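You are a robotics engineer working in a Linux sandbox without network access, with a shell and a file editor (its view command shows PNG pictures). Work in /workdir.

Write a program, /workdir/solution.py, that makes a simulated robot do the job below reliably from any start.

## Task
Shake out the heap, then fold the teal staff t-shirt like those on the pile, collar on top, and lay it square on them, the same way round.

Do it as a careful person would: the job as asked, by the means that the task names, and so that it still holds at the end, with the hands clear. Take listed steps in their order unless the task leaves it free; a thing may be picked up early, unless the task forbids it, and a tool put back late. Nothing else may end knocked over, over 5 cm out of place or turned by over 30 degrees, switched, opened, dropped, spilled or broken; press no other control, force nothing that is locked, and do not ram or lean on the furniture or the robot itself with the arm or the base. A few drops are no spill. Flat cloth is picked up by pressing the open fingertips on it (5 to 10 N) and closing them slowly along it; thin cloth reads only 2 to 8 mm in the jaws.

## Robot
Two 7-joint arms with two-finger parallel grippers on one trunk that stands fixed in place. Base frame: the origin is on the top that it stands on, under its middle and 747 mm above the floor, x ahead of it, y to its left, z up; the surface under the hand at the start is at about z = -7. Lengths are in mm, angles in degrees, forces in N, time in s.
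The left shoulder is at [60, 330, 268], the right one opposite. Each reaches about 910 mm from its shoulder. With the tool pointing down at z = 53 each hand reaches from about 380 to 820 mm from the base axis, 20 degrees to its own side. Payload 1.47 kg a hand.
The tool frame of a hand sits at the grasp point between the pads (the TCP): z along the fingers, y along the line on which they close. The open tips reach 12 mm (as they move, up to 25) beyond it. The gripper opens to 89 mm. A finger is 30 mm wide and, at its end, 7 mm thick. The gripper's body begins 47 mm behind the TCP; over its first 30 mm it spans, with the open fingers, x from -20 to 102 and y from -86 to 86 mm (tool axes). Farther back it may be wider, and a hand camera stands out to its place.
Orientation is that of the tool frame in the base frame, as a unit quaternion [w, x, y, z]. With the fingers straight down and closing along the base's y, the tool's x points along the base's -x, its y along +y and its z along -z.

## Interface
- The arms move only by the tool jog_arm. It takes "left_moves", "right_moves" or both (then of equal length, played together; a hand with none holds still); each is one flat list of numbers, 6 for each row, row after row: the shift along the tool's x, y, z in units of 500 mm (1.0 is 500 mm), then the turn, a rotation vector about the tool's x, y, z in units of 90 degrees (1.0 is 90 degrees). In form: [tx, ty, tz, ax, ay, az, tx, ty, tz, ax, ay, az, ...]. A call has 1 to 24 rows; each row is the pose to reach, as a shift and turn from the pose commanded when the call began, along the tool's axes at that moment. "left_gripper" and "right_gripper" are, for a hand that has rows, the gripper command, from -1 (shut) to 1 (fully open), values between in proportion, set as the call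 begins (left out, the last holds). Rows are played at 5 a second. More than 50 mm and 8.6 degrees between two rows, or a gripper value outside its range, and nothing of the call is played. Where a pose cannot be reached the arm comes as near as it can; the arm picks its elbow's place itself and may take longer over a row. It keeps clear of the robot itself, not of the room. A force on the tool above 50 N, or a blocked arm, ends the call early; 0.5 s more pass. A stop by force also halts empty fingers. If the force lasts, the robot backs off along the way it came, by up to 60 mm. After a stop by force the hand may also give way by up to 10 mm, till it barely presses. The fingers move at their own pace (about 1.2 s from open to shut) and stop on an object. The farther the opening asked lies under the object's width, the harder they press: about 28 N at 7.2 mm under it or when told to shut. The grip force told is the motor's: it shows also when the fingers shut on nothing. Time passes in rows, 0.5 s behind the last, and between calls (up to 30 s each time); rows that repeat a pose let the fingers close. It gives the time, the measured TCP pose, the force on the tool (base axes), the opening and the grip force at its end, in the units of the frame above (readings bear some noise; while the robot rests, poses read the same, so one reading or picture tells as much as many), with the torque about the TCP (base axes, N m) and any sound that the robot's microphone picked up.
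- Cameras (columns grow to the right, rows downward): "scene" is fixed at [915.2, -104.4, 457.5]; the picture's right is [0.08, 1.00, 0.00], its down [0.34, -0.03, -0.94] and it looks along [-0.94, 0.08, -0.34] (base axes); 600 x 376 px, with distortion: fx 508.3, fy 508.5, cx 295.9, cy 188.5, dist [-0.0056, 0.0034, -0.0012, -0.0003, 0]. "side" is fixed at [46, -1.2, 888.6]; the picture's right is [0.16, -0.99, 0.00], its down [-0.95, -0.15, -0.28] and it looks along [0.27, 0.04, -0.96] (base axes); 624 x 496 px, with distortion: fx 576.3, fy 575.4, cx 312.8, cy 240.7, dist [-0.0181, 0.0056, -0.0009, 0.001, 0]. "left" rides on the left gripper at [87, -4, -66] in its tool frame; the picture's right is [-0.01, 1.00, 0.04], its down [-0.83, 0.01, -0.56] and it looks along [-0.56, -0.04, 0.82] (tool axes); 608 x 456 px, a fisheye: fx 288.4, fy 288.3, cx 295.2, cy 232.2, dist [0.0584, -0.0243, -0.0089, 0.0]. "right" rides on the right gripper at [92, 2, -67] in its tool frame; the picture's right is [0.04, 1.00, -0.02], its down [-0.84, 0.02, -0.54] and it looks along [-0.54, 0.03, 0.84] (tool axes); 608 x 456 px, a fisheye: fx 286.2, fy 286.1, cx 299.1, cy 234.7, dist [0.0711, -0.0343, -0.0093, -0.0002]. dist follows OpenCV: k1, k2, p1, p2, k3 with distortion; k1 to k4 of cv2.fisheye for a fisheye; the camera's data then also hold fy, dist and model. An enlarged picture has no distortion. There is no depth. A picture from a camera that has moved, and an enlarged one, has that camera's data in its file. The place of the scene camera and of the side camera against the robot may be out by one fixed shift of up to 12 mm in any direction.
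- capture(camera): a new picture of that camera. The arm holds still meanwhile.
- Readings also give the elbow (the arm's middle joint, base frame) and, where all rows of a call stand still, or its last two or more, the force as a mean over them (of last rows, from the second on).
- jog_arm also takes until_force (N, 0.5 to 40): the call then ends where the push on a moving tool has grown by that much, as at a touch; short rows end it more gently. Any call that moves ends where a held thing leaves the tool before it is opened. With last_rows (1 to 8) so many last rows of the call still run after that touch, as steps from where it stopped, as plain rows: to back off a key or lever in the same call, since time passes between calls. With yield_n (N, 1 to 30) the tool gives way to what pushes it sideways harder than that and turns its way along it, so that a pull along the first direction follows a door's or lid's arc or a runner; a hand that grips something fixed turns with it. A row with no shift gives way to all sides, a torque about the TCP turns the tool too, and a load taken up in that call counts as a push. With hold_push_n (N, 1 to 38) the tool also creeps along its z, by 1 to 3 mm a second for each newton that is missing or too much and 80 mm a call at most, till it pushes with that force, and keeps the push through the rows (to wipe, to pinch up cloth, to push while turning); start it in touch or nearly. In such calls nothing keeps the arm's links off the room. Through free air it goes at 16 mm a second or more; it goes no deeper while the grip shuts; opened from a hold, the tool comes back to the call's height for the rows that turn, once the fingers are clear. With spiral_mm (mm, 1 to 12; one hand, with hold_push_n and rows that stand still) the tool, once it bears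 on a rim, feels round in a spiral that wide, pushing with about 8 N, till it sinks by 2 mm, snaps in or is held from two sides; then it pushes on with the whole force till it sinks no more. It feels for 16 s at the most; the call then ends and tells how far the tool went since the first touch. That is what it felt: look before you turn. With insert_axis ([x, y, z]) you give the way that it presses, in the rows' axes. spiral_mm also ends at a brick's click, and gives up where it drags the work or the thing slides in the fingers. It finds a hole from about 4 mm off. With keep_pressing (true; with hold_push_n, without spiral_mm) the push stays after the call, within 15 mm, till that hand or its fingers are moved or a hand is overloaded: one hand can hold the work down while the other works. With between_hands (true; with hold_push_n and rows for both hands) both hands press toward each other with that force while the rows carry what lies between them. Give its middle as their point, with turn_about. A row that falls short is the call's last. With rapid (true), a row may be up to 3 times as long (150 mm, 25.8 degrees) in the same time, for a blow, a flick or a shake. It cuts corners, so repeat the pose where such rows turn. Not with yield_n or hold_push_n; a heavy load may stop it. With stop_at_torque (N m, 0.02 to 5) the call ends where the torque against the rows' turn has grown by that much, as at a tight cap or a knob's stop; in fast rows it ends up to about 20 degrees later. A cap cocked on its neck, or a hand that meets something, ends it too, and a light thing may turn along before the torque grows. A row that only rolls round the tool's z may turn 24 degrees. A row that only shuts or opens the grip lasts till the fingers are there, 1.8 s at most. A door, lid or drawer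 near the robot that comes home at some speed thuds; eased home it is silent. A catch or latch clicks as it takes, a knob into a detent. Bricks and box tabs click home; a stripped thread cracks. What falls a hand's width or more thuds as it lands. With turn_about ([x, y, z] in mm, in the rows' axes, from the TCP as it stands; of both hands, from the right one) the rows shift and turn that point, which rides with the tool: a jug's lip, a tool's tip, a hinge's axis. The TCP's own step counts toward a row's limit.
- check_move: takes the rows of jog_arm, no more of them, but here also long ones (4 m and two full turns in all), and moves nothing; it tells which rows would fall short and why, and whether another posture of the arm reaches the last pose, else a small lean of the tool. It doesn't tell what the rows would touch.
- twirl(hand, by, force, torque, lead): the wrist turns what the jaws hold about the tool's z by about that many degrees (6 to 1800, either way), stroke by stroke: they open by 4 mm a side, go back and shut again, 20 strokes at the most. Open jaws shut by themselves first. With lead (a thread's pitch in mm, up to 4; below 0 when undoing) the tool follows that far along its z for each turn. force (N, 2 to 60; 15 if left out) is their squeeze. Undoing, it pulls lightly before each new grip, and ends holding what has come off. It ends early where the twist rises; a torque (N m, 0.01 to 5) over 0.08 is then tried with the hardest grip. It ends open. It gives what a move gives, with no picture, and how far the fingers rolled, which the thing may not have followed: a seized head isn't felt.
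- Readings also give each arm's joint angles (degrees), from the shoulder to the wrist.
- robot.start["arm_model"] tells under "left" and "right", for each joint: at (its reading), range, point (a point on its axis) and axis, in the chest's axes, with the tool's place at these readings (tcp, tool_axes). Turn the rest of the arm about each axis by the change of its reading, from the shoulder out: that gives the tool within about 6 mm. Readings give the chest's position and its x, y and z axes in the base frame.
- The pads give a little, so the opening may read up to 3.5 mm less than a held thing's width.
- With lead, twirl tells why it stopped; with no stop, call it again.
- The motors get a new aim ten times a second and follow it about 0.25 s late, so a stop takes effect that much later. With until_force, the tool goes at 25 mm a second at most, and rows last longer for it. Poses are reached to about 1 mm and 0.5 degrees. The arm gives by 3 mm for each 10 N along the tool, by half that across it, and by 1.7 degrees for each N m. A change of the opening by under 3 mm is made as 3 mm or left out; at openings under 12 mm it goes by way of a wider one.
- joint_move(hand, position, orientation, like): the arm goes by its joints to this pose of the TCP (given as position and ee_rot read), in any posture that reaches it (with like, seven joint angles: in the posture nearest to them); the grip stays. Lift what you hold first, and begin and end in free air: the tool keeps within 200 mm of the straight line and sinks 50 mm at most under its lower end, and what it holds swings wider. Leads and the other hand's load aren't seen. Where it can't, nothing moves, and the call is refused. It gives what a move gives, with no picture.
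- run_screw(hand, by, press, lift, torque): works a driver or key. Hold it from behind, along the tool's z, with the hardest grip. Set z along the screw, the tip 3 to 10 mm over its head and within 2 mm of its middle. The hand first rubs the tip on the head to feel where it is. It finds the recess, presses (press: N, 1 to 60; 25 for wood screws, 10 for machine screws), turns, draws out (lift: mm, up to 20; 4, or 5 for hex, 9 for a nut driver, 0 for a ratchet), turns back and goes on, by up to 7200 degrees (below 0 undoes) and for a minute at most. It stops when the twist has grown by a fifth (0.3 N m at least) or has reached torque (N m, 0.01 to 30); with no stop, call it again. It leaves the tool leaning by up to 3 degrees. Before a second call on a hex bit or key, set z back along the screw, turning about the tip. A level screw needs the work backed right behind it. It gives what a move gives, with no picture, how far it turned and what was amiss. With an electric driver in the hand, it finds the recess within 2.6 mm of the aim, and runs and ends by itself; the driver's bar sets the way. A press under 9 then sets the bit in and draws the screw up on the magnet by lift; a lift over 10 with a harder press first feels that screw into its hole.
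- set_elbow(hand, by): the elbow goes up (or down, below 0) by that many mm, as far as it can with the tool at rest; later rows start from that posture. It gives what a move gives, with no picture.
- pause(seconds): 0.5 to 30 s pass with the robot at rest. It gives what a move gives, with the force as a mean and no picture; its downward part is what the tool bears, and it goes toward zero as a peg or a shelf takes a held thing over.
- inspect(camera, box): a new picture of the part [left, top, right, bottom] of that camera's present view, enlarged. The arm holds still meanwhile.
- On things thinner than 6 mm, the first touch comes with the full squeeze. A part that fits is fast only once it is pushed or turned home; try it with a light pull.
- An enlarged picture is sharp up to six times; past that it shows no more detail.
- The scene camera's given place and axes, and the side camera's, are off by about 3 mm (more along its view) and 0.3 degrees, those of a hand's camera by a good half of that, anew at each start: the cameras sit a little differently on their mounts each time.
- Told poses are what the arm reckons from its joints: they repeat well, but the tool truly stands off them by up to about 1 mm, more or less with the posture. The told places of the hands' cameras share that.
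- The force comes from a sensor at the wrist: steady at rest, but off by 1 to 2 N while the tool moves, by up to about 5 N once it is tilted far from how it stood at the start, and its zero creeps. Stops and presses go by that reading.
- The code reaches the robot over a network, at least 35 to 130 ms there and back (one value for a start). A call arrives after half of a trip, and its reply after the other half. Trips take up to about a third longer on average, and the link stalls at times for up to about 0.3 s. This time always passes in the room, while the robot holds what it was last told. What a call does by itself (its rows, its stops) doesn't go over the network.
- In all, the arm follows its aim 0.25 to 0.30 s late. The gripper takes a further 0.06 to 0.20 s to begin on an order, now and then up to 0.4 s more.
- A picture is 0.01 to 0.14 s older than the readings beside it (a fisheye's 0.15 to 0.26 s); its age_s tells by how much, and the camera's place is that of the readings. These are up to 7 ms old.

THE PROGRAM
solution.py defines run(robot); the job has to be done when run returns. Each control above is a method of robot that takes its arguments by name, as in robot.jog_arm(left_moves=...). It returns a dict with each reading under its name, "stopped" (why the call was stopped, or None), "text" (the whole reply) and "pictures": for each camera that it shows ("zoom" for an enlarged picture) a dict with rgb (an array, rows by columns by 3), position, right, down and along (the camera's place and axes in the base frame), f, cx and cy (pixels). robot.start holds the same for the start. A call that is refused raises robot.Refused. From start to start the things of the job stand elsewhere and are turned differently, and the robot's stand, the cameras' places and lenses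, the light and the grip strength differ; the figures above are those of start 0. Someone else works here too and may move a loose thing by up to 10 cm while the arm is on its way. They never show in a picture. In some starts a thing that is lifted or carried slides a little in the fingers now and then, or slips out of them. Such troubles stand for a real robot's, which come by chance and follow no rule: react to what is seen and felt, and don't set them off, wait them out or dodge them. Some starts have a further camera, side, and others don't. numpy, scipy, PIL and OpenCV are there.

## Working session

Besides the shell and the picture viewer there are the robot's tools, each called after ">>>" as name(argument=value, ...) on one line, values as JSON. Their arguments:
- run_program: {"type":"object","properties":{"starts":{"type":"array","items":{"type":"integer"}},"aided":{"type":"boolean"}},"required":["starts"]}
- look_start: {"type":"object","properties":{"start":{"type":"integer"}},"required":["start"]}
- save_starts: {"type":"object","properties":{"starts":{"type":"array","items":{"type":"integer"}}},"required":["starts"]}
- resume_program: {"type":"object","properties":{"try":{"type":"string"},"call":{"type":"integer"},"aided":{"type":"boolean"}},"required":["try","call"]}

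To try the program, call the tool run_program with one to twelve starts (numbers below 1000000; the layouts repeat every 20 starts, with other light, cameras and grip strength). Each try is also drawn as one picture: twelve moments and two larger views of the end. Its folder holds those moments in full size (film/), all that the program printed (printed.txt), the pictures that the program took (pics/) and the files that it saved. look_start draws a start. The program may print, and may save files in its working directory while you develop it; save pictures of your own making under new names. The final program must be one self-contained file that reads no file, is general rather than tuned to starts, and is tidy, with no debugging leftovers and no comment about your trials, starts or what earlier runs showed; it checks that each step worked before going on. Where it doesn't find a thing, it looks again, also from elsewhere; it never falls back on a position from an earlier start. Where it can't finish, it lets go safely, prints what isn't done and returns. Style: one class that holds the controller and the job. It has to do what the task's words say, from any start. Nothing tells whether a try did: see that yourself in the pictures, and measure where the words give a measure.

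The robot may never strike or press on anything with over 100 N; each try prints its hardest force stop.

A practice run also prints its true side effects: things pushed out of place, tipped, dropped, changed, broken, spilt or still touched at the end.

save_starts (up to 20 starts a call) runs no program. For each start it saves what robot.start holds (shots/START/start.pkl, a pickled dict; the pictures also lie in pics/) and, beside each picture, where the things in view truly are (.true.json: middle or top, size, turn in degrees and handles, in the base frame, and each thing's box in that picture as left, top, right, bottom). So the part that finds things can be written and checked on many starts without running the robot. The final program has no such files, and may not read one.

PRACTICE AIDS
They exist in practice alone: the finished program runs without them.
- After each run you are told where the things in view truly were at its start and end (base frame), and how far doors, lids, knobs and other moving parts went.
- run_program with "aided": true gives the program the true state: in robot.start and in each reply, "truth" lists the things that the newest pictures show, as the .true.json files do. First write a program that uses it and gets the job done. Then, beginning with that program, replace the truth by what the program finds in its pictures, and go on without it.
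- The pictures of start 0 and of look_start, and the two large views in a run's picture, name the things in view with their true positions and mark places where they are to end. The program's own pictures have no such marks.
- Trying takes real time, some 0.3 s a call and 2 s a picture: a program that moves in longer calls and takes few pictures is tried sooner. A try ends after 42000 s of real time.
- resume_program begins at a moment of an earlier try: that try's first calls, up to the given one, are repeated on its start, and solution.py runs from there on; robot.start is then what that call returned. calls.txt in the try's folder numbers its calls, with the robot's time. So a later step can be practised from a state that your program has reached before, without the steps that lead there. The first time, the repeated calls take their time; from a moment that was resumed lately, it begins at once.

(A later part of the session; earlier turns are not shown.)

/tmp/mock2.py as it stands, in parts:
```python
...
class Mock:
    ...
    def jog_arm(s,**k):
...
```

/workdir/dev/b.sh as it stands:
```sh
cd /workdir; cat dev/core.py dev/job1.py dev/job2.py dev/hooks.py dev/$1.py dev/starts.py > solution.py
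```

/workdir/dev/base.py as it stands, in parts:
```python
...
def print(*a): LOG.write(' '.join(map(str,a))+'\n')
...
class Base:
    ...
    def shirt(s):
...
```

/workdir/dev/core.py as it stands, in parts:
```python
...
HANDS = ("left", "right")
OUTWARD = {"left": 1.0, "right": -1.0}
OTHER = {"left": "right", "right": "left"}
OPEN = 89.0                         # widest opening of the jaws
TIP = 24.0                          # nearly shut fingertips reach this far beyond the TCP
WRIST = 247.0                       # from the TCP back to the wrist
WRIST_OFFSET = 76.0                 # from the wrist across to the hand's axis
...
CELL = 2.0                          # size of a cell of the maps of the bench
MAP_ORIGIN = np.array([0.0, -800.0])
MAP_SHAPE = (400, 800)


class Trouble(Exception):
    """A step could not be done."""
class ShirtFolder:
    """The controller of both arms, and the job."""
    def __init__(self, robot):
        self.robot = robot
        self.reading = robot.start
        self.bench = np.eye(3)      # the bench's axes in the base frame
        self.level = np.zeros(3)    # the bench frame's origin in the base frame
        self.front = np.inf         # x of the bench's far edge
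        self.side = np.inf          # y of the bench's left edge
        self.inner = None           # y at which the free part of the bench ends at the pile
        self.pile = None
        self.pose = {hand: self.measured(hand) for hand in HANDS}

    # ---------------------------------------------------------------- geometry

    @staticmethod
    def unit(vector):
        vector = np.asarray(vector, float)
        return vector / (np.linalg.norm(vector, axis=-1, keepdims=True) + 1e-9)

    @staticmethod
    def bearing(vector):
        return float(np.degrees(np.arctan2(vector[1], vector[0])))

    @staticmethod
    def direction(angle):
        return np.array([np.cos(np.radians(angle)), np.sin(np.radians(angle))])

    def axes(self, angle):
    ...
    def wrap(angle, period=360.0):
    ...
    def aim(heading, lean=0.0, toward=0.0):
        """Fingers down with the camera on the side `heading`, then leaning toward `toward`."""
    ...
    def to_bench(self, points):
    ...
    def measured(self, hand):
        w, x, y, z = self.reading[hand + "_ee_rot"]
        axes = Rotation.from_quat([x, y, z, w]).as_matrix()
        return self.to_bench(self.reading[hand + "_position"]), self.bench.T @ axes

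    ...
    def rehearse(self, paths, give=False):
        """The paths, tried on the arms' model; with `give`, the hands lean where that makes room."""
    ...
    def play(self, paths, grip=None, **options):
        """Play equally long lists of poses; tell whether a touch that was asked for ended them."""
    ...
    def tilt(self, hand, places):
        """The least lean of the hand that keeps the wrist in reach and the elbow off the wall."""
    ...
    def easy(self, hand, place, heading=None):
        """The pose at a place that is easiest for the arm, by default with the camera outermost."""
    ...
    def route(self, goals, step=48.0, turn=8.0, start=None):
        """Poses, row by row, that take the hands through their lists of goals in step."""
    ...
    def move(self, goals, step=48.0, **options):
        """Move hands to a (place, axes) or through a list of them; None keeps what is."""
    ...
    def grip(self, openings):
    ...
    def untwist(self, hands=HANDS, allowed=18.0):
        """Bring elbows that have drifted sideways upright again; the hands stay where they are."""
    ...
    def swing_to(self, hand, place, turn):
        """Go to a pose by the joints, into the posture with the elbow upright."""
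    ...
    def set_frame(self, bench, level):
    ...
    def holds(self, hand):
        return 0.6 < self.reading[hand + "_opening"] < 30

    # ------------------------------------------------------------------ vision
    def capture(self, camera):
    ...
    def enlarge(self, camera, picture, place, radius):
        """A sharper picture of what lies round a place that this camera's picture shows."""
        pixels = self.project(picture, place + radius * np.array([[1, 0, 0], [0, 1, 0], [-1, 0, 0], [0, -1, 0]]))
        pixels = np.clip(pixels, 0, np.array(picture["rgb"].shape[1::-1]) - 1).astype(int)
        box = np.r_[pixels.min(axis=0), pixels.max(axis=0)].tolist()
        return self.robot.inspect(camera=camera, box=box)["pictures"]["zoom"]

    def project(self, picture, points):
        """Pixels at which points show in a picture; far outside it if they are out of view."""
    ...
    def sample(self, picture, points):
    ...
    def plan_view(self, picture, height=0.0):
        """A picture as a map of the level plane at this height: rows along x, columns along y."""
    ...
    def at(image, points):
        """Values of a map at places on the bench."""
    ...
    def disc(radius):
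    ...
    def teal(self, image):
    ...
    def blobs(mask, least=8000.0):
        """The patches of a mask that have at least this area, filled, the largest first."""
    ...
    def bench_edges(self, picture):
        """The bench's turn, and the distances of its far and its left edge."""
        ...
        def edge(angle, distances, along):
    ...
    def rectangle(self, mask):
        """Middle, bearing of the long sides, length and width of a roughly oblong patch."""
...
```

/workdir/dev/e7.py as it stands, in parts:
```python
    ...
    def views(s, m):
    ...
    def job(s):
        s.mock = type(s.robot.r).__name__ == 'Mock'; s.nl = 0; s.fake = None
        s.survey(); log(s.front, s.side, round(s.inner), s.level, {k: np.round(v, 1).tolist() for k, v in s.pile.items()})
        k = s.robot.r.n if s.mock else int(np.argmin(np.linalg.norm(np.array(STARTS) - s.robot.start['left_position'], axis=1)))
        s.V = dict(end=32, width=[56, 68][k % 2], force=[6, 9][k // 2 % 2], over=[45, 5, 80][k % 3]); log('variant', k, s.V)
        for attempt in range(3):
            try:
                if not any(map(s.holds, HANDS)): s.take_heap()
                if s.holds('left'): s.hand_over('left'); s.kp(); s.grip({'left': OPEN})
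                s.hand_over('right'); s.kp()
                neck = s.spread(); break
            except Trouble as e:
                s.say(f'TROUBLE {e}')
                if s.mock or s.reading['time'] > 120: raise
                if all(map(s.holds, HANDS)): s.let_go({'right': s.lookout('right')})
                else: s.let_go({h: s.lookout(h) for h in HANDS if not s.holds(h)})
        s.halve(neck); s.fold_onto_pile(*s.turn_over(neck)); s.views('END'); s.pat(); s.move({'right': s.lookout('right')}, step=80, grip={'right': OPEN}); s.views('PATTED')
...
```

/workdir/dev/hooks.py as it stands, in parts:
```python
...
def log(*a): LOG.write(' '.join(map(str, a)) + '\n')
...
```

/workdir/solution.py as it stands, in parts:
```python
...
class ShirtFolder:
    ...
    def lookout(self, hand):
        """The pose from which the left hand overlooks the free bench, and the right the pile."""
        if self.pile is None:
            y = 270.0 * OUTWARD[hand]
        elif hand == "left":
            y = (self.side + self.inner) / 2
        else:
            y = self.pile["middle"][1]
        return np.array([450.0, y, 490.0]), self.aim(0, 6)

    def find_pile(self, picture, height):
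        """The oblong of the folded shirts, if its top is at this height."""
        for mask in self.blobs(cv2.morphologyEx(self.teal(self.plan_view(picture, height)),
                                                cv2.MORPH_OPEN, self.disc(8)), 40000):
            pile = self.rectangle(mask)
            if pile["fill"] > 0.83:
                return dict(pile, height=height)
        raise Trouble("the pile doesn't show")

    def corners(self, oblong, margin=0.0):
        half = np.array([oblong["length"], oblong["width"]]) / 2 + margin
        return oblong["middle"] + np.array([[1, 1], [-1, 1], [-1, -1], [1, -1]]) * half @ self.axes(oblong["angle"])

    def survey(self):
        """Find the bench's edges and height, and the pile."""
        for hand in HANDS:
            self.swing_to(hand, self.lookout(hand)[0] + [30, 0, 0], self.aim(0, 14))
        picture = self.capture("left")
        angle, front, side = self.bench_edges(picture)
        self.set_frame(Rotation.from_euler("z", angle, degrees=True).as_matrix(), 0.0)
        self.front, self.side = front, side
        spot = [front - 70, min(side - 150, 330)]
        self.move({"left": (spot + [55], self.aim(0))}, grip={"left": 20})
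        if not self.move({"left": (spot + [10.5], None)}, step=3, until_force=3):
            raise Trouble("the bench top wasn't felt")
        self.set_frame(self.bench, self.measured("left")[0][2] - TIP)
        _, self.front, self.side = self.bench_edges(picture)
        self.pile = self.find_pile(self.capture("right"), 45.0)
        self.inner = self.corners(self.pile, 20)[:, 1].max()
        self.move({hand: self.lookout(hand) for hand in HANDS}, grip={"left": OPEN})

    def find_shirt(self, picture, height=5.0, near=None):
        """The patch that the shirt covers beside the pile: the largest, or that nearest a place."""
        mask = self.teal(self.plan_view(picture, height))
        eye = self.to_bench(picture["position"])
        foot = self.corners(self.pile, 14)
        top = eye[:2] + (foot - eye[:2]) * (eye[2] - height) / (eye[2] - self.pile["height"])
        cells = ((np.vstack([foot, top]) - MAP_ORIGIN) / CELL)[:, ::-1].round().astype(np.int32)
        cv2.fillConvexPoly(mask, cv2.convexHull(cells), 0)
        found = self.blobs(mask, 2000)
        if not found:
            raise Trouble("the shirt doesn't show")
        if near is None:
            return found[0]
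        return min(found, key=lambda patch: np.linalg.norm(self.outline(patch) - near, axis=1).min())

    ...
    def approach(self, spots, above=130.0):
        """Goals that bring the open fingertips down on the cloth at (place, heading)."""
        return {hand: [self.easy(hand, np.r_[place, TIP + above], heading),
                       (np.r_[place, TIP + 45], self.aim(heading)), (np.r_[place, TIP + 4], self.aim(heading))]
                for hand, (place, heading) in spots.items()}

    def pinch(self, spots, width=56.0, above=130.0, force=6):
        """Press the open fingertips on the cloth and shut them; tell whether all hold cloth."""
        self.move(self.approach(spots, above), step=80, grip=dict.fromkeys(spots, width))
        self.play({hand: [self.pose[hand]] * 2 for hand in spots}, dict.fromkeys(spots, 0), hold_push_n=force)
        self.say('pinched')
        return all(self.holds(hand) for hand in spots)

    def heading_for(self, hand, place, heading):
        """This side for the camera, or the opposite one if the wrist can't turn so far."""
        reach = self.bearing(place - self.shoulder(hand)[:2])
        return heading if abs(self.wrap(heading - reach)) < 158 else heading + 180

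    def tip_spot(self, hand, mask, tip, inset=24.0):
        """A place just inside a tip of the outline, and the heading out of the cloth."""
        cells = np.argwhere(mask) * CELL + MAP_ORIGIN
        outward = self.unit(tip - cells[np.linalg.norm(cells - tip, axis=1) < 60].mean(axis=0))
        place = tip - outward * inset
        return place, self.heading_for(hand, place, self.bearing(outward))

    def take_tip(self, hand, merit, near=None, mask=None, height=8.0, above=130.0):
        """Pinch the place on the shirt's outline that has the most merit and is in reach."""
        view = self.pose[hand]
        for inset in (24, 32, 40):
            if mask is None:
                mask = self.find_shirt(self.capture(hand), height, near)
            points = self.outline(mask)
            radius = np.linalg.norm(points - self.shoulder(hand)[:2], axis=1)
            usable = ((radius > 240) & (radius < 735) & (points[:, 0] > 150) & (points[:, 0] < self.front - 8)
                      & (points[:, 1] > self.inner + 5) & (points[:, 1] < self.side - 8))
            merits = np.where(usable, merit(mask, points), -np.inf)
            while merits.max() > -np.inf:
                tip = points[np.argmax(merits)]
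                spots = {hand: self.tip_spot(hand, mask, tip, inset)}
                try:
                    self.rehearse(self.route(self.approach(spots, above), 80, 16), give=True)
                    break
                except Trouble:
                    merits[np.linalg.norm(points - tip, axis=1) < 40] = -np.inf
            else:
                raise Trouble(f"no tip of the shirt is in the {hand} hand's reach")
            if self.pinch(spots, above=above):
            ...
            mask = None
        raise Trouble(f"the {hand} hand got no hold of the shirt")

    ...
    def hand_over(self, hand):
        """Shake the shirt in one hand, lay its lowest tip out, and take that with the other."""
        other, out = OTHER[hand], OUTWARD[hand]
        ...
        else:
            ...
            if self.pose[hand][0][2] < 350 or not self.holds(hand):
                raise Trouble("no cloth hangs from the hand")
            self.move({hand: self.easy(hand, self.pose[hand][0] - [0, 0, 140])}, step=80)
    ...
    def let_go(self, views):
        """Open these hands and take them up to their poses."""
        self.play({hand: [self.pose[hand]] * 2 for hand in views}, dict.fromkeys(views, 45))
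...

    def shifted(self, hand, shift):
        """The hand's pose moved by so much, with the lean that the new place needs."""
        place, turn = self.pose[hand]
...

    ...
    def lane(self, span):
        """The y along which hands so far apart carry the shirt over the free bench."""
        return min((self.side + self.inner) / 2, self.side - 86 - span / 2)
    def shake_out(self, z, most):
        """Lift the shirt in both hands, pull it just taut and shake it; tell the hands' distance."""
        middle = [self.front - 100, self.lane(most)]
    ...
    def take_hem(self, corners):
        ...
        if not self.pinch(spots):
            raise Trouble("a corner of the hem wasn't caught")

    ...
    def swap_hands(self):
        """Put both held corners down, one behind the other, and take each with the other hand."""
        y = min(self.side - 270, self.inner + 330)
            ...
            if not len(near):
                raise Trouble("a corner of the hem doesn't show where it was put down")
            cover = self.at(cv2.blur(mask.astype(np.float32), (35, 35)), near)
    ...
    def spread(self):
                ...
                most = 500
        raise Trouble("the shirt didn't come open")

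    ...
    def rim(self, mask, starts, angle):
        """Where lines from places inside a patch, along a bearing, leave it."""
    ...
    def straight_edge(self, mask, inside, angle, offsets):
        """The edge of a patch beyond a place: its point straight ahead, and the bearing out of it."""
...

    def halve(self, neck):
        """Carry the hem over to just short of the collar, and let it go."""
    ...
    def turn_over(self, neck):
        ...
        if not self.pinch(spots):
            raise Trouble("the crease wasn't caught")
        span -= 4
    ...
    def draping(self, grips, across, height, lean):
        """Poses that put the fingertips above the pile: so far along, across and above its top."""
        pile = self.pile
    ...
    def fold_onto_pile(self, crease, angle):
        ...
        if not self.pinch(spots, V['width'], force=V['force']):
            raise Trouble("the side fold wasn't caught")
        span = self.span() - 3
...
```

View /workdir/v/a.jpg

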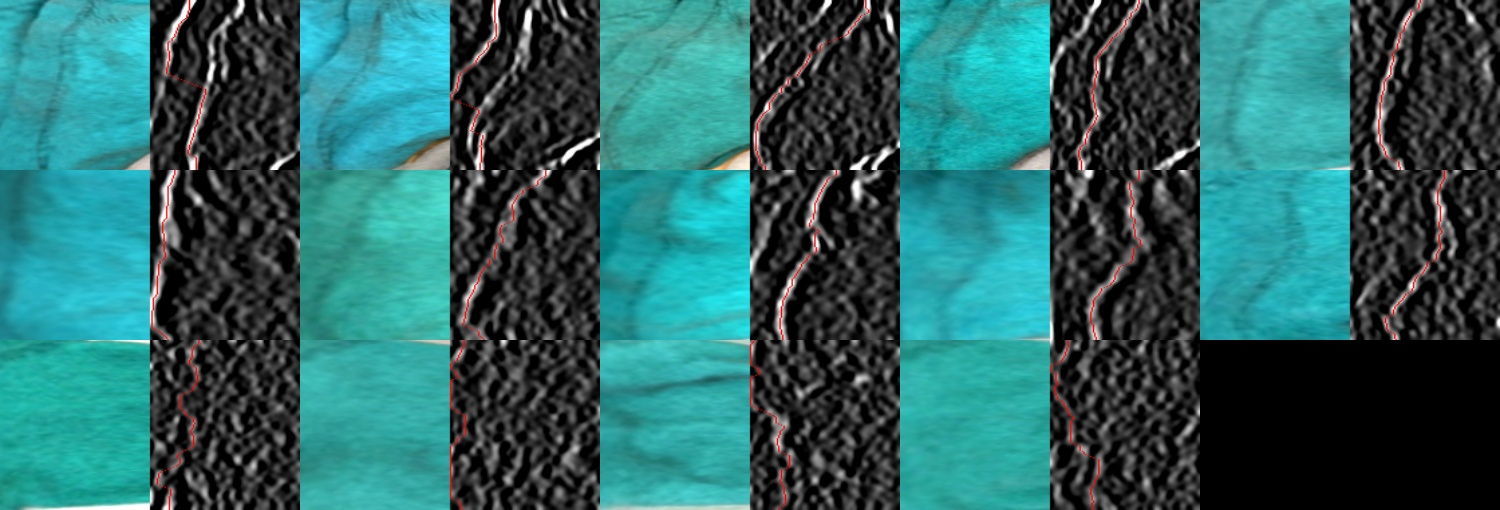

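```bash
cd /workdir && python - <<'E'
s=open('dev/core.py').read()
s=s.replace('''        self.pose = {hand: self.measured(hand) for hand in HANDS}

''','''        self.pose = {hand: self.measured(hand) for hand in HANDS}
        self.facing = dict(OUTWARD)  # the side of each holding hand on which its camera stands

''',1)
s=s.replace('''        return 0.6 < self.reading[hand + "_opening"] < 30
''','''        return self.reading[hand + "_opening"] > 0.6 and self.reading[hand + "_finger_force"] > 5
''')
s=s.replace('''        pixels = self.project(picture, place + radius * np.array([[1, 0, 0], [0, 1, 0], [-1, 0, 0], [0, -1, 0]]))
        pixels = np.clip(pixels, 0, np.array(picture["rgb"].shape[1::-1]) - 1).astype(int)
''','''        ring = [place + np.r_[radius * self.direction(angle), 0] for angle in range(0, 360, 45)]
        pixels = np.clip(self.project(picture, ring), 0, np.array(picture["rgb"].shape[1::-1]) - 1).astype(int)
''')
s=s.replace('''    @staticmethod
    def outline(mask''','''    @staticmethod
    def cells(mask):
        return np.argwhere(mask) * CELL + MAP_ORIGIN

    @staticmethod
    def outline(mask''')
j2=open('dev/job2.py').read()
s+='''
    def corners(self, oblong, margin=0.0):
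        half = np.array([oblong["length"], oblong["width"]]) / 2 + margin
        return oblong["middle"] + np.array([[1, 1], [-1, 1], [-1, -1], [1, -1]]) * half @ self.axes(oblong["angle"])

'''+j2[j2.index('    def rim'):j2.index('    def halve')]+'''    def neckline(self, picture, neck, angle, sweep):
        """How clearly the deep seam of a collar's front curves round a place, and where it runs."""
        turns, radii = np.radians(np.arange(-sweep, sweep + 1.0))[:, None], np.arange(45, 104, 0.6)
        places = neck[:2] + np.dstack([-radii * np.cos(turns), 1.3 * radii * np.sin(turns)]) @ self.axes(angle)
        shade = np.log(self.sample(picture, np.insert(places, 2, neck[2], axis=2))[..., 1:].sum(axis=2) + 10.0)
        lines = ndimage.gaussian_filter(shade - shade.mean(), (2.5, 1.8), order=(0, 2), truncate=6)
        totals = np.clip(lines / (1.48 * np.median(np.abs(lines)) + 1e-9), -1, 5)
        jumps = 0.2 * np.subtract.outer(*[np.arange(len(radii))] * 2) ** 2
        for i in range(1, len(turns)):
            totals[i] += (totals[i - 1] - jumps).max(axis=1)
        path = [totals[-1].argmax()]
        for total in totals[-2::-1]:
            path.append((total - jumps[path[-1]]).argmax())
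        return totals[-1].max() / len(turns), places[np.arange(len(turns)), path[::-1]]

    def front_collar(self, camera, picture, neck, angle):
        """The middle of the collar's edge near a place, if the shirt lies front up there."""
        close = self.enlarge(camera, picture, neck - np.r_[40 * self.direction(angle), 0], 150)
        across = self.direction(angle + 90)
        for _ in range(3):
            clarity, seam = self.neckline(close, neck, angle, 72)
            neck = neck + np.r_[across, 0] * np.mean((np.r_[seam[:24], seam[-24:]] - neck[:2]) @ across)
        if clarity < SEAM:
            raise Trouble("the front of the collar doesn't show")
        return neck[:2]
'''
s=s.replace('''MAP_SHAPE = (400, 800)
''','''MAP_SHAPE = (400, 800)
SEAM = 2.7                          # a seam stands out from the cloth's grain by this factor
''')
open('dev/core.py','w').write(s)
E
cat > dev/job1.py <<'E'

    # ------------------------------------------------------------------ survey

    def lookout(self, hand):
        """The pose from which the left hand overlooks the free bench, and the right the pile."""
        if self.pile is None:
            return np.array([480.0, 270.0 * OUTWARD[hand], 490.0]), self.aim(0, 14)
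        y = (self.side + self.inner) / 2 if hand == "left" else self.pile["middle"][1]
        return np.array([450.0, y, 490.0]), self.aim(0, 6)

    def search(self, hand, find):
        """What a function finds in a hand's picture, taken from here or else from nearby."""
        place, turn = self.pose[hand]
        for shift in ([0, -70, 30], [-40, 50, 50]):
            try:
                return find(self.capture(hand))
            except Trouble:
                self.move({hand: (place + shift, turn)})
        return find(self.capture(hand))

    def survey(self):
        """Find the bench's edges and height, and the pile."""
        for hand in HANDS:
            self.swing_to(hand, *self.lookout(hand))
        picture, (angle, self.front, self.side) = self.search("left", lambda seen: (seen, self.bench_edges(seen)))
        self.set_frame(self.bench @ Rotation.from_euler("z", angle, degrees=True).as_matrix(), self.level[2])
        spots = [[self.front - 70, y] for y in min(self.side - 150, 330) + np.array([0, -60, 60, -120, -180])]
        bare = self.at(ndimage.distance_transform_edt(1 - self.teal(self.plan_view(picture))) * CELL, spots)
        spot = spots[np.argmax(np.minimum(bare, 60))]
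        self.move({"left": (spot + [60], self.aim(0))}, grip={"left": 20})
        if not self.move({"left": (spot + [-6], None)}, step=3, until_force=3):
            raise Trouble("the bench top wasn't felt")
        self.set_frame(self.bench, self.reading["left_position"][2] - TIP)
        _, self.front, self.side = self.bench_edges(picture)
        self.set_pile(self.search("right", self.find_pile))
        self.move({hand: self.lookout(hand) for hand in HANDS}, grip={"left": OPEN})

    def find_pile(self, picture, height=45.0):
        """The oblong of the folded shirts, if its top is at this height."""
        cloth = self.teal(self.plan_view(picture, height))
        for radius in (8, 50, 100):
            for mask in self.blobs(cv2.morphologyEx(cloth, cv2.MORPH_OPEN, self.disc(radius)), 60000):
                pile = self.rectangle(mask)
                if pile["fill"] > 0.83 and pile["length"] < 1.45 * pile["width"]:
                    return dict(pile, height=height)
        raise Trouble("the pile doesn't show")

    def set_pile(self, pile):
        self.pile = pile
        self.inner = self.corners(pile, 20)[:, 1].max()

    def track_pile(self, picture):
        """Follow the pile by its right and its far edge, in case it has been moved."""
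        pile = self.pile
        mask = self.teal(self.plan_view(picture, pile["height"]))
        middle, angle = pile["middle"], pile["angle"]
        for _ in range(3):
            side, outward = self.straight_edge(mask, middle - 25 * self.axes(angle)[1], angle - 90,
                                               np.arange(-110.0, 111, 10))
            angle = outward + 90
            axes = self.axes(angle)
            far = np.median((self.rim(mask, side + np.arange(25.0, 75, 5)[:, None] * axes[1], angle) - side) @ axes[0])
            middle = side + np.array([far - pile["length"] / 2, pile["width"] / 2]) @ axes
        if 12 < np.linalg.norm(middle - pile["middle"]) < 130:
            self.set_pile(dict(pile, middle=middle, angle=angle))

    def beyond_pile(self, points):
        """How far places lie outside the pile's edges."""
        offsets = (points - self.pile["middle"]) @ self.axes(self.pile["angle"]).T
        return (np.abs(offsets) - [self.pile["length"] / 2, self.pile["width"] / 2]).max(axis=-1)

    def find_shirt(self, picture, height=5.0, near=None):
        """The patch that the shirt covers beside the pile: the largest, or that nearest a place."""
        mask = self.teal(self.plan_view(picture, height))
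        eye = self.to_bench(picture["position"])
        foot = self.corners(self.pile, 14)
        top = eye[:2] + (foot - eye[:2]) * (eye[2] - height) / (eye[2] - self.pile["height"])
        cells = ((np.vstack([foot, top]) - MAP_ORIGIN) / CELL)[:, ::-1].round().astype(np.int32)
        cv2.fillConvexPoly(mask, cv2.convexHull(cells), 0)
        found = self.blobs(mask, 2000)
        if not found:
            raise Trouble("the shirt doesn't show")
        if near is None:
            return found[0]
        return min(found, key=lambda patch: np.linalg.norm(self.cells(patch) - near, axis=1).min())

    # ---------------------------------------------------------------- handling

    def approach(self, spots, above=130.0):
        """Goals that bring the open fingertips down on the cloth at (place, heading)."""
        return {hand: [self.easy(hand, np.r_[place, TIP + above], heading),
                       (np.r_[place, TIP + 45], self.aim(heading)), (np.r_[place, TIP + 4], self.aim(heading))]
                for hand, (place, heading) in spots.items()}

    def pinch(self, spots, width=56.0, above=130.0):
        """Pinch the cloth on the bench at (place, heading); tell whether all these hands hold it."""
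        self.move(self.approach(spots, above), step=80, grip=dict.fromkeys(spots, width))
        return self.shut(spots)

    def shut(self, hands):
        """Press the open fingertips on the cloth and shut them; tell whether all hold cloth."""
        self.play({hand: [self.pose[hand]] * 2 for hand in hands}, dict.fromkeys(hands, 0), hold_push_n=6)
        self.facing.update({hand: OUTWARD[hand] for hand in hands})
        return all(map(self.holds, hands))

    def let_go(self, views):
        """Open these hands and take them up to their poses."""
        self.play({hand: [self.pose[hand]] * 2 for hand in views}, dict.fromkeys(views, 45))
        self.move({hand: [self.shifted(hand, [0, 0, 70]), view] for hand, view in views.items()},
                  step=80, grip=dict.fromkeys(views, OPEN))
        self.untwist(views)

    def shifted(self, hand, shift):
        """The hand's pose moved by so much, with the lean that the new place needs."""
        place, turn = self.pose[hand]
        now, then = self.tilt(hand, [place, place + shift])
        return place + shift, then @ now.T @ turn

    def pair(self, middle, z, span, angle=0.0, turn=90.0):
        """Poses of both hands that hold the shirt between them."""
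        across = self.direction(angle + 90) * span / 2
        return {hand: self.easy(hand, np.r_[middle + out * across, z], angle + turn * self.facing[hand])
                for hand, out in OUTWARD.items()}

    def carry(self, *stops, **options):
        """Take the shirt through these poses of both hands."""
        self.move({hand: [stop[hand] for stop in stops] for hand in HANDS}, **options)
        if not all(map(self.holds, HANDS)):
            raise Trouble("the shirt slipped out of a hand")

    def span(self):
        return np.linalg.norm(self.pose["left"][0] - self.pose["right"][0])

    def heading_for(self, hand, place, heading):
        """This side for the camera, or the opposite one if the wrist can't turn so far."""
        reach = self.bearing(place - self.shoulder(hand)[:2])
        return heading if abs(self.wrap(heading - reach)) < 158 else heading + 180

    def sharpness(self, mask, points):
        """The share of bare bench round places on the shirt's outline."""
        return 1 - self.at(cv2.blur(mask.astype(np.float32), (41, 41)), points)

    def tip_spot(self, hand, mask, tip, inset):
        """A place just inside a tip of the outline, and the heading out of the cloth."""
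        cells = self.cells(mask)
        outward = self.unit(tip - cells[np.linalg.norm(cells - tip, axis=1) < 60].mean(axis=0))
        place = tip - outward * inset
        return place, self.heading_for(hand, place, self.bearing(outward))

    def take_tip(self, hand, merit, near=None, height=8.0, above=130.0):
        """Pinch the place on the shirt's outline that has the most merit and is in reach."""
        view = self.pose[hand]
        for inset in (24, 32, 40):
            mask = self.search(hand, lambda picture: self.find_shirt(picture, height, near))
            points = self.outline(mask)
            radius = np.linalg.norm(points - self.shoulder(hand)[:2], axis=1)
            usable = ((radius > 240) & (radius < 735) & (points[:, 0] > 150) & (points[:, 0] < self.front - 8)
                      & (points[:, 1] > self.pile["middle"][1]) & (points[:, 1] < self.side - 8))
            merits = np.where(usable, merit(mask, points), -np.inf)
            while merits.max() > -np.inf:
                tip = points[np.argmax(merits)]
                spots = {hand: self.tip_spot(hand, mask, tip, inset)}
                if self.beyond_pile(spots[hand][0]) > 48 and self.feasible(self.approach(spots, above)):
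                    break
                merits[np.linalg.norm(points - tip, axis=1) < 25] = -np.inf
            else:
                raise Trouble(f"no tip of the shirt is in the {hand} hand's reach")
            if self.pinch(spots, above=above):
                return
            self.let_go({hand: view})
        raise Trouble(f"the {hand} hand got no hold of the shirt")

    def feasible(self, goals):
        try:
            self.rehearse(self.route(goals, 80, 16), give=True)
        except Trouble:
            return False
        return True

    # ------------------------------------------------------------- shaking out

    def pick_up(self):
        """Get two tips of the shirt that lie far apart into the hands."""
        if not any(map(self.holds, HANDS)) and not (self.draped and self.take_from_pile()):
            self.take_tip("left", lambda mask, points: self.sharpness(mask, points) - 0.2 * (points[:, 0] < 180),
                          height=25, above=170)
        self.draped = False
        hand = "left" if self.holds("left") else "right"
        self.hand_over(hand)
        self.grip({hand: OPEN})
        self.hand_over(OTHER[hand])

    def take_from_pile(self):
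        """Pinch the shirt where it lies on the pile; tell whether it was there."""
        pile = self.pile
        for offset in ([60, 0], [60, 80], [60, -80]):
            spot, turn = pile["middle"] + offset @ self.axes(pile["angle"]), self.aim(pile["angle"])
            self.move({"right": (np.r_[spot, pile["height"] + TIP + 50], turn)}, grip={"right": 56})
            self.move({"right": (np.r_[spot, pile["height"] + TIP - 15], turn)}, step=4, until_force=3)
            if self.shut(["right"]):
                return True
            self.let_go({"right": self.lookout("right")})
        return False

    def hand_over(self, hand):
        """Shake the shirt in one hand, lay its lowest tip out, and take that with the other."""
        other, out = OTHER[hand], OUTWARD[hand]
        if hand == "left":
            spot, start = np.array([420.0, self.inner + 170]), np.array([420.0, self.inner + 110])
            watch = np.array([470.0, spot[1] - 330, 260]), self.aim(-90, 55, 90)
        else:
            spot = start = np.array([400.0, min(self.inner + 270, 190)])
            watch = np.array([560.0, min(spot[1] + 250, self.side - 150), 200]), self.aim(55, 28, -125)
        offset = spot - self.shoulder(hand)[:2]
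        top = np.r_[spot, min(920, 340 + np.sqrt(635 ** 2 - (np.linalg.norm(offset) - WRIST) ** 2))]
        rise = np.r_[(self.pose[hand][0][:2] + spot) / 2, max(380, self.pose[hand][0][2])]
        self.move({hand: [self.easy(hand, rise), (top, self.aim(self.bearing(offset), 90, self.bearing(offset)))],
                   other: [(np.r_[watch[0][:2], 420], self.aim(0)), watch]}, step=70)
        self.flick(hand)
        while (length := self.hanging_length(hand)) is None:
            if self.pose[hand][0][2] < 350 or not self.holds(hand):
                raise Trouble("no cloth hangs from the hand")
            self.move({hand: self.easy(hand, self.pose[hand][0] - [0, 0, 140])}, step=80)
        first = np.r_[start, min(self.pose[hand][0][2], length + 30)]
        last = np.r_[start + [20, out * 320], max(length - 230, 120)]
        view = np.r_[450, min(start[1] - out * 90, self.side - 110), 380], self.aim(0, 6)
        self.move({hand: [self.easy(hand, first), self.easy(hand, last)], other: [(None, None), view]})
        self.take_tip(other, lambda mask, points: -out * points[:, 1], near=start + [0, out * 120])

    def flick(self, hand):
        """Flap the level hand down and up from the wrist."""
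        place, turn = self.pose[hand]
        lever = [WRIST_OFFSET, 0, WRIST]
        dips = Rotation.from_euler("y", -24 * np.c_[[1, 2, 1, 0] * 2 + [1, 0] * 2], degrees=True).as_matrix()
        self.play(self.rehearse({hand: [(place + (t - turn) @ lever, t) for t in turn @ dips]}), rapid=True)

    def hanging_length(self, hand):
        """How far the shirt hangs down from a hand, as the other one sees it."""
        picture = self.capture(OTHER[hand])
        top, eye = self.pose[hand][0], self.to_bench(picture["position"])
        ahead, across = self.axes(self.bearing(top - eye))
        heights, offsets = np.meshgrid(np.arange(0, top[2], CELL), np.arange(-200, 200, CELL), indexing="ij")
        mask = self.teal(self.sample(picture, np.dstack([top[:2] + offsets[..., None] * across, heights])))
        rays = [np.r_[corner, z] - eye for corner in self.corners(self.pile, 15) for z in (0, self.pile["height"] + 5)]
        rays = [ray * ((top - eye)[:2] @ ahead) / (ray[:2] @ ahead) for ray in rays if ray[:2] @ ahead > 20]
        if len(rays) > 2:
            pile = np.array([[ray[:2] @ across + 200, eye[2] + ray[2]] for ray in rays]) / CELL
            cv2.fillConvexPoly(mask, cv2.convexHull(pile.round().astype(np.int32)), 0)
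        found = self.blobs(mask, 1200)
        return top[2] - np.nonzero(found[0])[0].min() * CELL if found else None

    def lane(self, span):
        """The y along which hands so far apart carry the shirt over the free bench."""
        return min((self.side + self.inner) / 2, self.side - 86 - span / 2)

    def shake_out(self, z, most):
        """Lift the shirt in both hands, pull it just taut and shake it; tell the hands' distance."""
        middle = [self.front - 100, self.lane(most)]
        least = min(max(self.span() - 15, 300), most - 20)
        low = {hand: self.shifted(hand, [0, 0, max(0, 120 - self.pose[hand][0][2])]) for hand in HANDS}
        self.carry(low, self.pair([460, middle[1]], 400, min(least, 420)), self.pair(middle, z, least), step=70)
        self.carry(self.pair(middle, z, most), step=5, until_force=2.5)
        span = self.span() - 8
        self.untwist()
        self.play(self.rehearse({hand: [(place + [50 * dip, -4 * OUTWARD[hand], -100 * dip], turn)
                                        for dip in [1, 0] * 3 + [0]]
                                 for hand, (place, turn) in self.pose.items()}), rapid=True)
        return span

    def lay_out(self, span):
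        """Lay the hanging shirt down toward the robot; by the sleeves, draw it over the bench's edge."""
        y = self.lane(span)
        if SLEEVE_SPANS[0] < span < SLEEVE_SPANS[1]:
            way = [(self.front + 50, 600), (self.front + 50, 440), (235, 840 - 0.75 * self.front)]
        else:
            high = 500 if span > SLEEVE_SPANS[0] else 660
            way = [(self.front - 40, high), (235, high - 350)]
        self.carry(*[self.pair([x, y], z, span - 6) for x, z in way])

    def find_hem(self, mask):
        """The left and the right corner of the hem, if the shirt's far end is square and as wide as that."""
        cells = self.cells(mask)
        strips = {}
        for angle in range(-24, 25, 2):
            turned = cells @ self.axes(angle).T
            strips[angle] = turned[np.abs(np.percentile(turned[:, 0], 99) - 50 - turned[:, 0]) < 50]
        angle = max(strips, key=lambda angle: len(strips[angle]))
        far, (right, left) = strips[angle][:, 0].max(), np.percentile(strips[angle][:, 1], [0.5, 99.5])
        corners = np.array([[far, left], [far, right]]) @ self.axes(angle)
        fill = len(strips[angle]) * CELL ** 2 / (100 * (left - right))
        if fill < 0.925 or not 405 < left - right < 500 or corners[:, 0].min() < 350:
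            return None
        points = self.outline(mask)
        return np.array([points[np.linalg.norm(points - corner, axis=1).argmin()] for corner in corners])

    def take_hem(self, corners):
        angle = self.bearing(corners[0] - corners[1]) - 90
        spots = {}
        for (hand, out), corner in zip(OUTWARD.items(), corners):
            place = np.minimum(corner - np.array([20, 22 * out]) @ self.axes(angle), [self.front - 24, np.inf])
            reach = self.bearing(place - self.shoulder(hand)[:2])
            spots[hand] = place, np.clip(angle + 90 * out, reach - 155, reach + 155)
        if not self.pinch(spots):
            raise Trouble("a corner of the hem wasn't caught")

    def lay_collar(self, span):
        """Lay the shirt's lower end at the far edge; if it is the collar, tell where, and if its front is up."""
        x, y = self.front - 15, self.lane(span)
        for _ in range(3):
            self.carry(self.pair([x, y], 680, span), self.pair([x - 190, y], 480, span, turn=60))
            picture = self.capture("right")
            mask = self.find_shirt(picture, 4, [x - 100, y])
            cells = self.cells(mask)
            cells = cells[np.abs(cells[:, 1] - y) < 330]
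            top = np.percentile(cells[:, 0], 99.9) if len(cells) else 0
            if top < x - 120:
                return None
            end = cells[cells[:, 0] > top - 60]
            middle = end[:, 1].mean()
            starts = np.c_[np.full(9, top - 50), middle + np.linspace(-40, 40, 9)]
            neck = np.array([np.median(self.rim(mask, starts, 0)[:, 0]), middle])
            if neck[0] > self.front - 6:
                x -= 35
            elif neck[0] < self.front - 50:
                x += self.front - 28 - neck[0]
            elif 130 < len(end) * CELL ** 2 / 60 < 340 and abs(middle - y) < 90:
                close = self.enlarge("right", picture, np.r_[neck - [55, 0], 4], 115)
                return neck, self.neckline(close, np.r_[neck, 4], 0, 45)[0] > SEAM
            else:
                return None
        return None

    def swap_hands(self):
        """Put both held corners down, one behind the other, and take each with the other hand."""
        y = min(self.side - 235, self.inner + 390)
        line = np.clip(self.inner + 70, -90, 70)
        ends = {"left": np.array([self.front - 55, line + 30]), "right": np.array([205.0, line])}
        self.carry(self.pair([410, y], 690, 290), self.pair([410, y], 270, 290),
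                   {"left": self.easy("left", np.r_[ends["left"], 40], 0),
                    "right": self.easy("right", np.r_[ends["right"], 40], -90)}, step=60)
        self.let_go({hand: self.lookout(hand) for hand in HANDS})
        mask = self.search("left", self.find_shirt)
        points = self.outline(mask)
        spots = {}
        for hand in HANDS:
            near = points[np.linalg.norm(points - ends[OTHER[hand]], axis=1) < 70]
            if not len(near):
                raise Trouble("a corner of the hem doesn't show where it was put down")
            spots[hand] = self.tip_spot(hand, mask, near[np.argmax(self.sharpness(mask, near))], 24)[0], 15 * OUTWARD[hand]
        if not self.pinch(spots, above=150):
            raise Trouble("a corner of the hem wasn't caught")
        self.facing["left"] *= -1

    def spread(self):
        """Work the shirt round until the hands hold its hem and it lies back up; tell where its collar is."""
        hand, by_hem = "right", False
        for turn in range(10):
            span = self.shake_out(710 if turn else 620, HEM_SPANS[1] + 10 if by_hem else SLEEVE_SPANS[1] + 12)
            if by_hem or HEM_SPANS[0] < span < HEM_SPANS[1]:
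                if collar := self.lay_collar(span):
                    neck, by_hem = collar
                    if not by_hem:
                        return neck
                    self.swap_hands()
                    continue
                self.carry(self.pair([235, self.lane(span)], 330, span))
            else:
                self.lay_out(span)
            self.carry(self.pair([250, self.lane(span)], 110, span - 40))
            self.let_go({hand: self.lookout(hand) if hand == "left" else self.easy(hand, [440, 50, 450], 0)})
            near = [400, self.lane(span)]
            hem = self.find_hem(self.search(hand, lambda picture: self.find_shirt(picture, near=near)))
            if by_hem := hem is not None:
                self.let_go({OTHER[hand]: self.shifted(OTHER[hand], [120, 0, 90])})
                self.take_hem(hem)
            else:
                self.take_tip(hand, lambda mask, points: points[:, 0], near)
                hand = OTHER[hand]
        raise Trouble("the shirt didn't come open")
E
cat > dev/job2.py <<'E'

    # ----------------------------------------------------------------- folding

    def halve(self, neck):
        """Lay the upper half out, carry the hem over to just short of the collar, and let it go."""
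        span = self.span()
        way = [(300, 350), (250, 290), (150, 190), (64, 55)]
        self.carry(*[self.pair(neck - [back, 0], z, span) for back, z in way], step=44)
        self.let_go({hand: self.lookout(hand) for hand in HANDS})

    def take_crease(self, neck):
        """Pinch both ends of the halved shirt's crease; tell the shirt's length and width."""
        mask = self.search("left", lambda picture: self.find_shirt(picture, 14))
        crease, angle = self.straight_edge(mask, neck - [200, 0], 180, np.arange(-170.0, 171, 10))
        axes = self.axes(angle - 180)
        starts = crease + np.arange(20.0, 45, 5)[:, None] * axes[0]
        left, right = (np.median((self.rim(mask, starts, angle - 90 * out) - crease) @ axes[1]) for out in (1, -1))
        length = (neck - crease) @ axes[0]
        if abs(length + 5 - self.pile["length"]) > 25 or left - right < 1.4 * self.pile["width"]:
            raise Trouble("the shirt didn't halve to the pile's length")
        if not self.pinch({"left": (crease + np.array([20, left - 32]) @ axes, angle + 90),
                           "right": (crease + np.array([20, right + 32]) @ axes, angle - 90)}):
            raise Trouble("the crease wasn't caught")
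        self.facing = {hand: -out for hand, out in OUTWARD.items()}
        return length, left - right

    def turn_over(self, length):
        """Lift the halved shirt and lay it front up beside the pile, collar nearest; tell where its crease is."""
        span, axes = self.span() - 4, self.axes(SLANT)
        held = (self.pose["left"][0] + self.pose["right"][0])[:2] / 2
        x, shoulder = min(self.front - 45, 555), self.shoulder("right")
        end = np.array([x, min(shoulder[1] + np.sqrt(700 ** 2 - (x - shoulder[0]) ** 2), self.inner + 290)])
        end += np.array([10, -self.pile["width"] / 2]) @ axes
        start = end - axes[0] * (length + 15)
        last = {hand: (place + [0, 0, self.pile["height"] * (hand == "right")],
                       self.aim(SLANT + 90 * self.facing[hand], 20, SLANT + 180))
                for hand, (place, _) in self.pair(end, 50, span, SLANT).items()}
        self.carry(self.pair(held + [50, 0], 150, span), self.pair(held + [170, 0], length + 110, span),
                   self.pair(start, length + 100, span, SLANT), step=44)
        self.untwist()
        self.carry(self.pair(start, length + 50, span, SLANT), self.pair(end - axes[0] * 80, 140, span, SLANT),
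                   last, step=36)
        self.let_go({"left": self.easy("left", [430, end[1] + 140, 490], 0), "right": self.lookout("right")})
        return end + axes[0] * 20

    def take_side(self, crease, width):
        """Pinch the halved shirt along its left fold; tell where, along it, and how much cloth is right of it."""
        picture = self.capture("left")
        mask = self.find_shirt(picture, 14)
        crease, angle = self.straight_edge(mask, crease - self.direction(SLANT) * 120, SLANT, np.arange(60.0, 181, 10))
        axes = self.axes(angle)
        starts = crease + axes[1] * 120 - np.arange(20.0, 45, 5)[:, None] * axes[0]
        crease = crease + axes[1] * (np.median((self.rim(mask, starts, angle + 90) - crease) @ axes[1]) - width / 2)
        starts = crease - axes[0] * 200 + np.linspace(-40, 40, 9)[:, None] * axes[1]
        length = np.median((crease - self.rim(self.find_shirt(picture), starts, angle + 180)) @ axes[0])
        neck = self.front_collar("left", picture, np.r_[crease - axes[0] * length, 6], angle + 180)
        askew = (neck - crease) @ axes[1]
        if abs(length + 5 - self.pile["length"]) > 25 or abs(askew) > 55:
            raise Trouble("the halved shirt didn't stay square")
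        line = self.pile["width"] / 2 - 3
        grips = {"left": 72 - length / 2, "right": length / 2 - 32}
        if not self.pinch({hand: (neck + np.array([length / 2 + along, line]) @ axes, angle)
                           for hand, along in grips.items()}, 60):
            raise Trouble("the side fold wasn't caught")
        grips["right"] -= 3
        return grips, HALF_BODY + line + askew / 2

    def draping(self, grips, across, height, lean=0):
        """Poses that put the fingertips above the pile: so far along, across and above its top."""
        pile = self.pile
        poses = {}
        for hand, along in grips.items():
            tip = np.r_[pile["middle"] + np.array([along, across]) @ self.axes(pile["angle"]), pile["height"] + height]
            if hand == "left":
                offset = tip - self.shoulder(hand)
                far = np.linalg.norm(offset + [0, 0, 110])
                full = 75 + np.degrees(np.arctan2(offset[2], np.hypot(*offset[:2])))
                turn = self.aim(pile["angle"], np.interp(far, [450, 700, 880], [min(full - 25, 45), min(full - 18, 45), full]),
                                np.interp(far, [700, 880], [pile["angle"] - 90, self.bearing(offset)]))
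            elif lean:
                turn = self.aim(pile["angle"], lean, pile["angle"] - 90)
            else:
                turn = self.easy(hand, tip + [0, 0, TIP], pile["angle"])[1]
            poses[hand] = tip - TIP * turn[:, 2], turn
        return poses

    def drape(self, grips, cloth):
        """Lay the shirt on the pile to the right and back, so that both of its sides fold under."""
        hang, half = cloth - TIP, self.pile["width"] / 2
        flap = cloth - 2 * half - 21
        peel = {hand: self.shifted(hand, np.r_[30 * self.direction(SLANT - 90), 130]) for hand in HANDS}
        self.carry(peel, self.draping(grips, 230, 380), self.draping(grips, flap - half + 150, hang + 150), step=44)
        self.draped = True
        self.untwist()
        self.track_pile(self.capture("right"))
        turn = -half - 5
        while np.linalg.norm(self.draping(grips, turn, hang - flap)["left"][0] - self.shoulder("left")) > STRETCH:
            turn += 3
        self.carry(self.draping(grips, max(flap - half, turn), hang), self.draping(grips, turn, hang - flap + 15),
                   self.draping(grips, max(30 - half, turn), hang - flap - 7), self.draping(grips, half - 90, 100, 25),
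                   self.draping(grips, half - 18, 22, 45), step=26)
        self.play({hand: [self.pose[hand]] * 2 for hand in HANDS}, dict.fromkeys(HANDS, 28))
        back = {hand: (place - axes[:, 2] * 70, axes) for hand, (place, axes) in self.pose.items()}
        self.move({"left": [back["left"], (back["left"][0] + [0, 100, 160], None)],
                   "right": [back["right"], self.lookout("right")]})
        self.swing_to("left", *self.lookout("left"))
        self.grip(dict.fromkeys(HANDS, OPEN))

    def check_fold(self):
        """See that the shirt lies within the pile's edges, with its collar on top and in the middle."""
        pile, picture = self.pile, self.capture("right")
        axes, top = self.axes(pile["angle"]), pile["height"] + 12
        mask = cv2.morphologyEx(self.teal(self.plan_view(picture, top)), cv2.MORPH_OPEN, self.disc(14))
        for patch in self.blobs(mask):
            if self.beyond_pile(self.outline(patch)).max() > 24:
                raise Trouble("the shirt sticks out beyond the pile")
        starts = pile["middle"] + np.linspace(-40, 40, 9)[:, None] * axes[1]
        neck = np.median(self.rim(mask, starts, pile["angle"] + 180), axis=0)
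        neck = self.front_collar("right", picture, np.r_[neck, top], pile["angle"] + 180)
        if abs((neck - pile["middle"]) @ axes[1]) > 28:
            raise Trouble("the collar isn't in the middle")

    # ----------------------------------------------------------------- the job

    def regroup(self):
        """Bring both hands to their lookouts from wherever they are; one may keep hold of the shirt."""
        keeper = next(filter(self.holds, HANDS), None)
        self.grip({hand: 60 for hand in HANDS if hand != keeper})
        waiting = list(HANDS)
        for hand in HANDS * 2:
            way = {hand: [self.shifted(hand, [0, 0, 80 * (self.pose[hand][0][2] < 300)]), self.lookout(hand)]}
            if hand in waiting and self.feasible(way):
                self.move(way, step=80)
                waiting.remove(hand)
        for hand in waiting:
            place, turn = self.pose[hand]
            self.play({hand: [(place + [0, 0, rise], turn) for rise in (35, 70, 105)]})
            self.swing_to(hand, *self.lookout(hand))
        self.untwist()
        self.grip({hand: OPEN for hand in HANDS if hand != keeper})

    def put_down(self):
        """Leave the shirt on the free bench, with the hands clear of it."""
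        self.regroup()
        for hand in filter(self.holds, HANDS):
            spot = [420, self.inner + 200]
            self.move({hand: [self.easy(hand, spot + [z]) for z in (300, 90)]})
            self.let_go({hand: self.lookout(hand)})

    def attempt(self):
        if self.pile is None:
            self.survey()
        else:
            self.regroup()
        self.pick_up()
        neck = self.spread()
        self.halve(neck)
        length, width = self.take_crease(neck)
        self.drape(*self.take_side(self.turn_over(length), width))
        self.check_fold()

    def run(self):
        for _ in range(ATTEMPTS):
            try:
                self.attempt()
                print("The shirt lies folded on the pile.")
                return
            except (Trouble, self.robot.Refused) as trouble:
                print(f"Setback: {trouble}.")
            if self.reading["time"] > PATIENCE:
                break
        try:
            self.put_down()
        except (Trouble, self.robot.Refused):
            self.robot.jog_arm(left_moves=[0.0] * 6, right_moves=[0.0] * 6, left_gripper=1.0, right_gripper=1.0)
        print("Not done: the shirt doesn't lie neatly folded on the pile.")


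def run(robot):
    ShirtFolder(robot).run()
E
python - <<'E'
s=open('/workdir/dev/core.py').read()
s=s.replace('''SEAM = 2.7 ''','''STRETCH = 888.0                     # the farthest that a TCP gets from its shoulder
HALF_BODY = 232.0                   # half the width of the shirt's body
HEM_SPANS = (385.0, 490.0)          # how far apart the hands get when they hold the hem's corners
SLEEVE_SPANS = (555.0, 678.0)       # the same, when they hold both sleeves
SLANT = -20.0                       # the turn at which both hands reach the halved shirt's side
ATTEMPTS = 8
PATIENCE = 700.0                    # no new attempt begins after so many seconds
SEAM = 2.7 ''')
s=s.replace('''        self.pile = None
''','''        self.pile = None
        self.draped = False         # whether the shirt may have been left on the pile
''')
open('/workdir/dev/core.py','w').write(s)
E
grep -h "finger_force" -r runs/012_start39/calls.txt | head -2; sed -n 9,12p runs/012_start39/calls.txt | cut -c1-300; grep -rh "finger_force\|ff" runs/002_start1/printed.txt | head -5
```

```text
9 19.4 s jog_arm
10 21.8 s jog_arm
11 25.5 s jog_arm
12 29.5 s jog_armgrep: runs/002_start1/printed.txt: No such file or directory
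```

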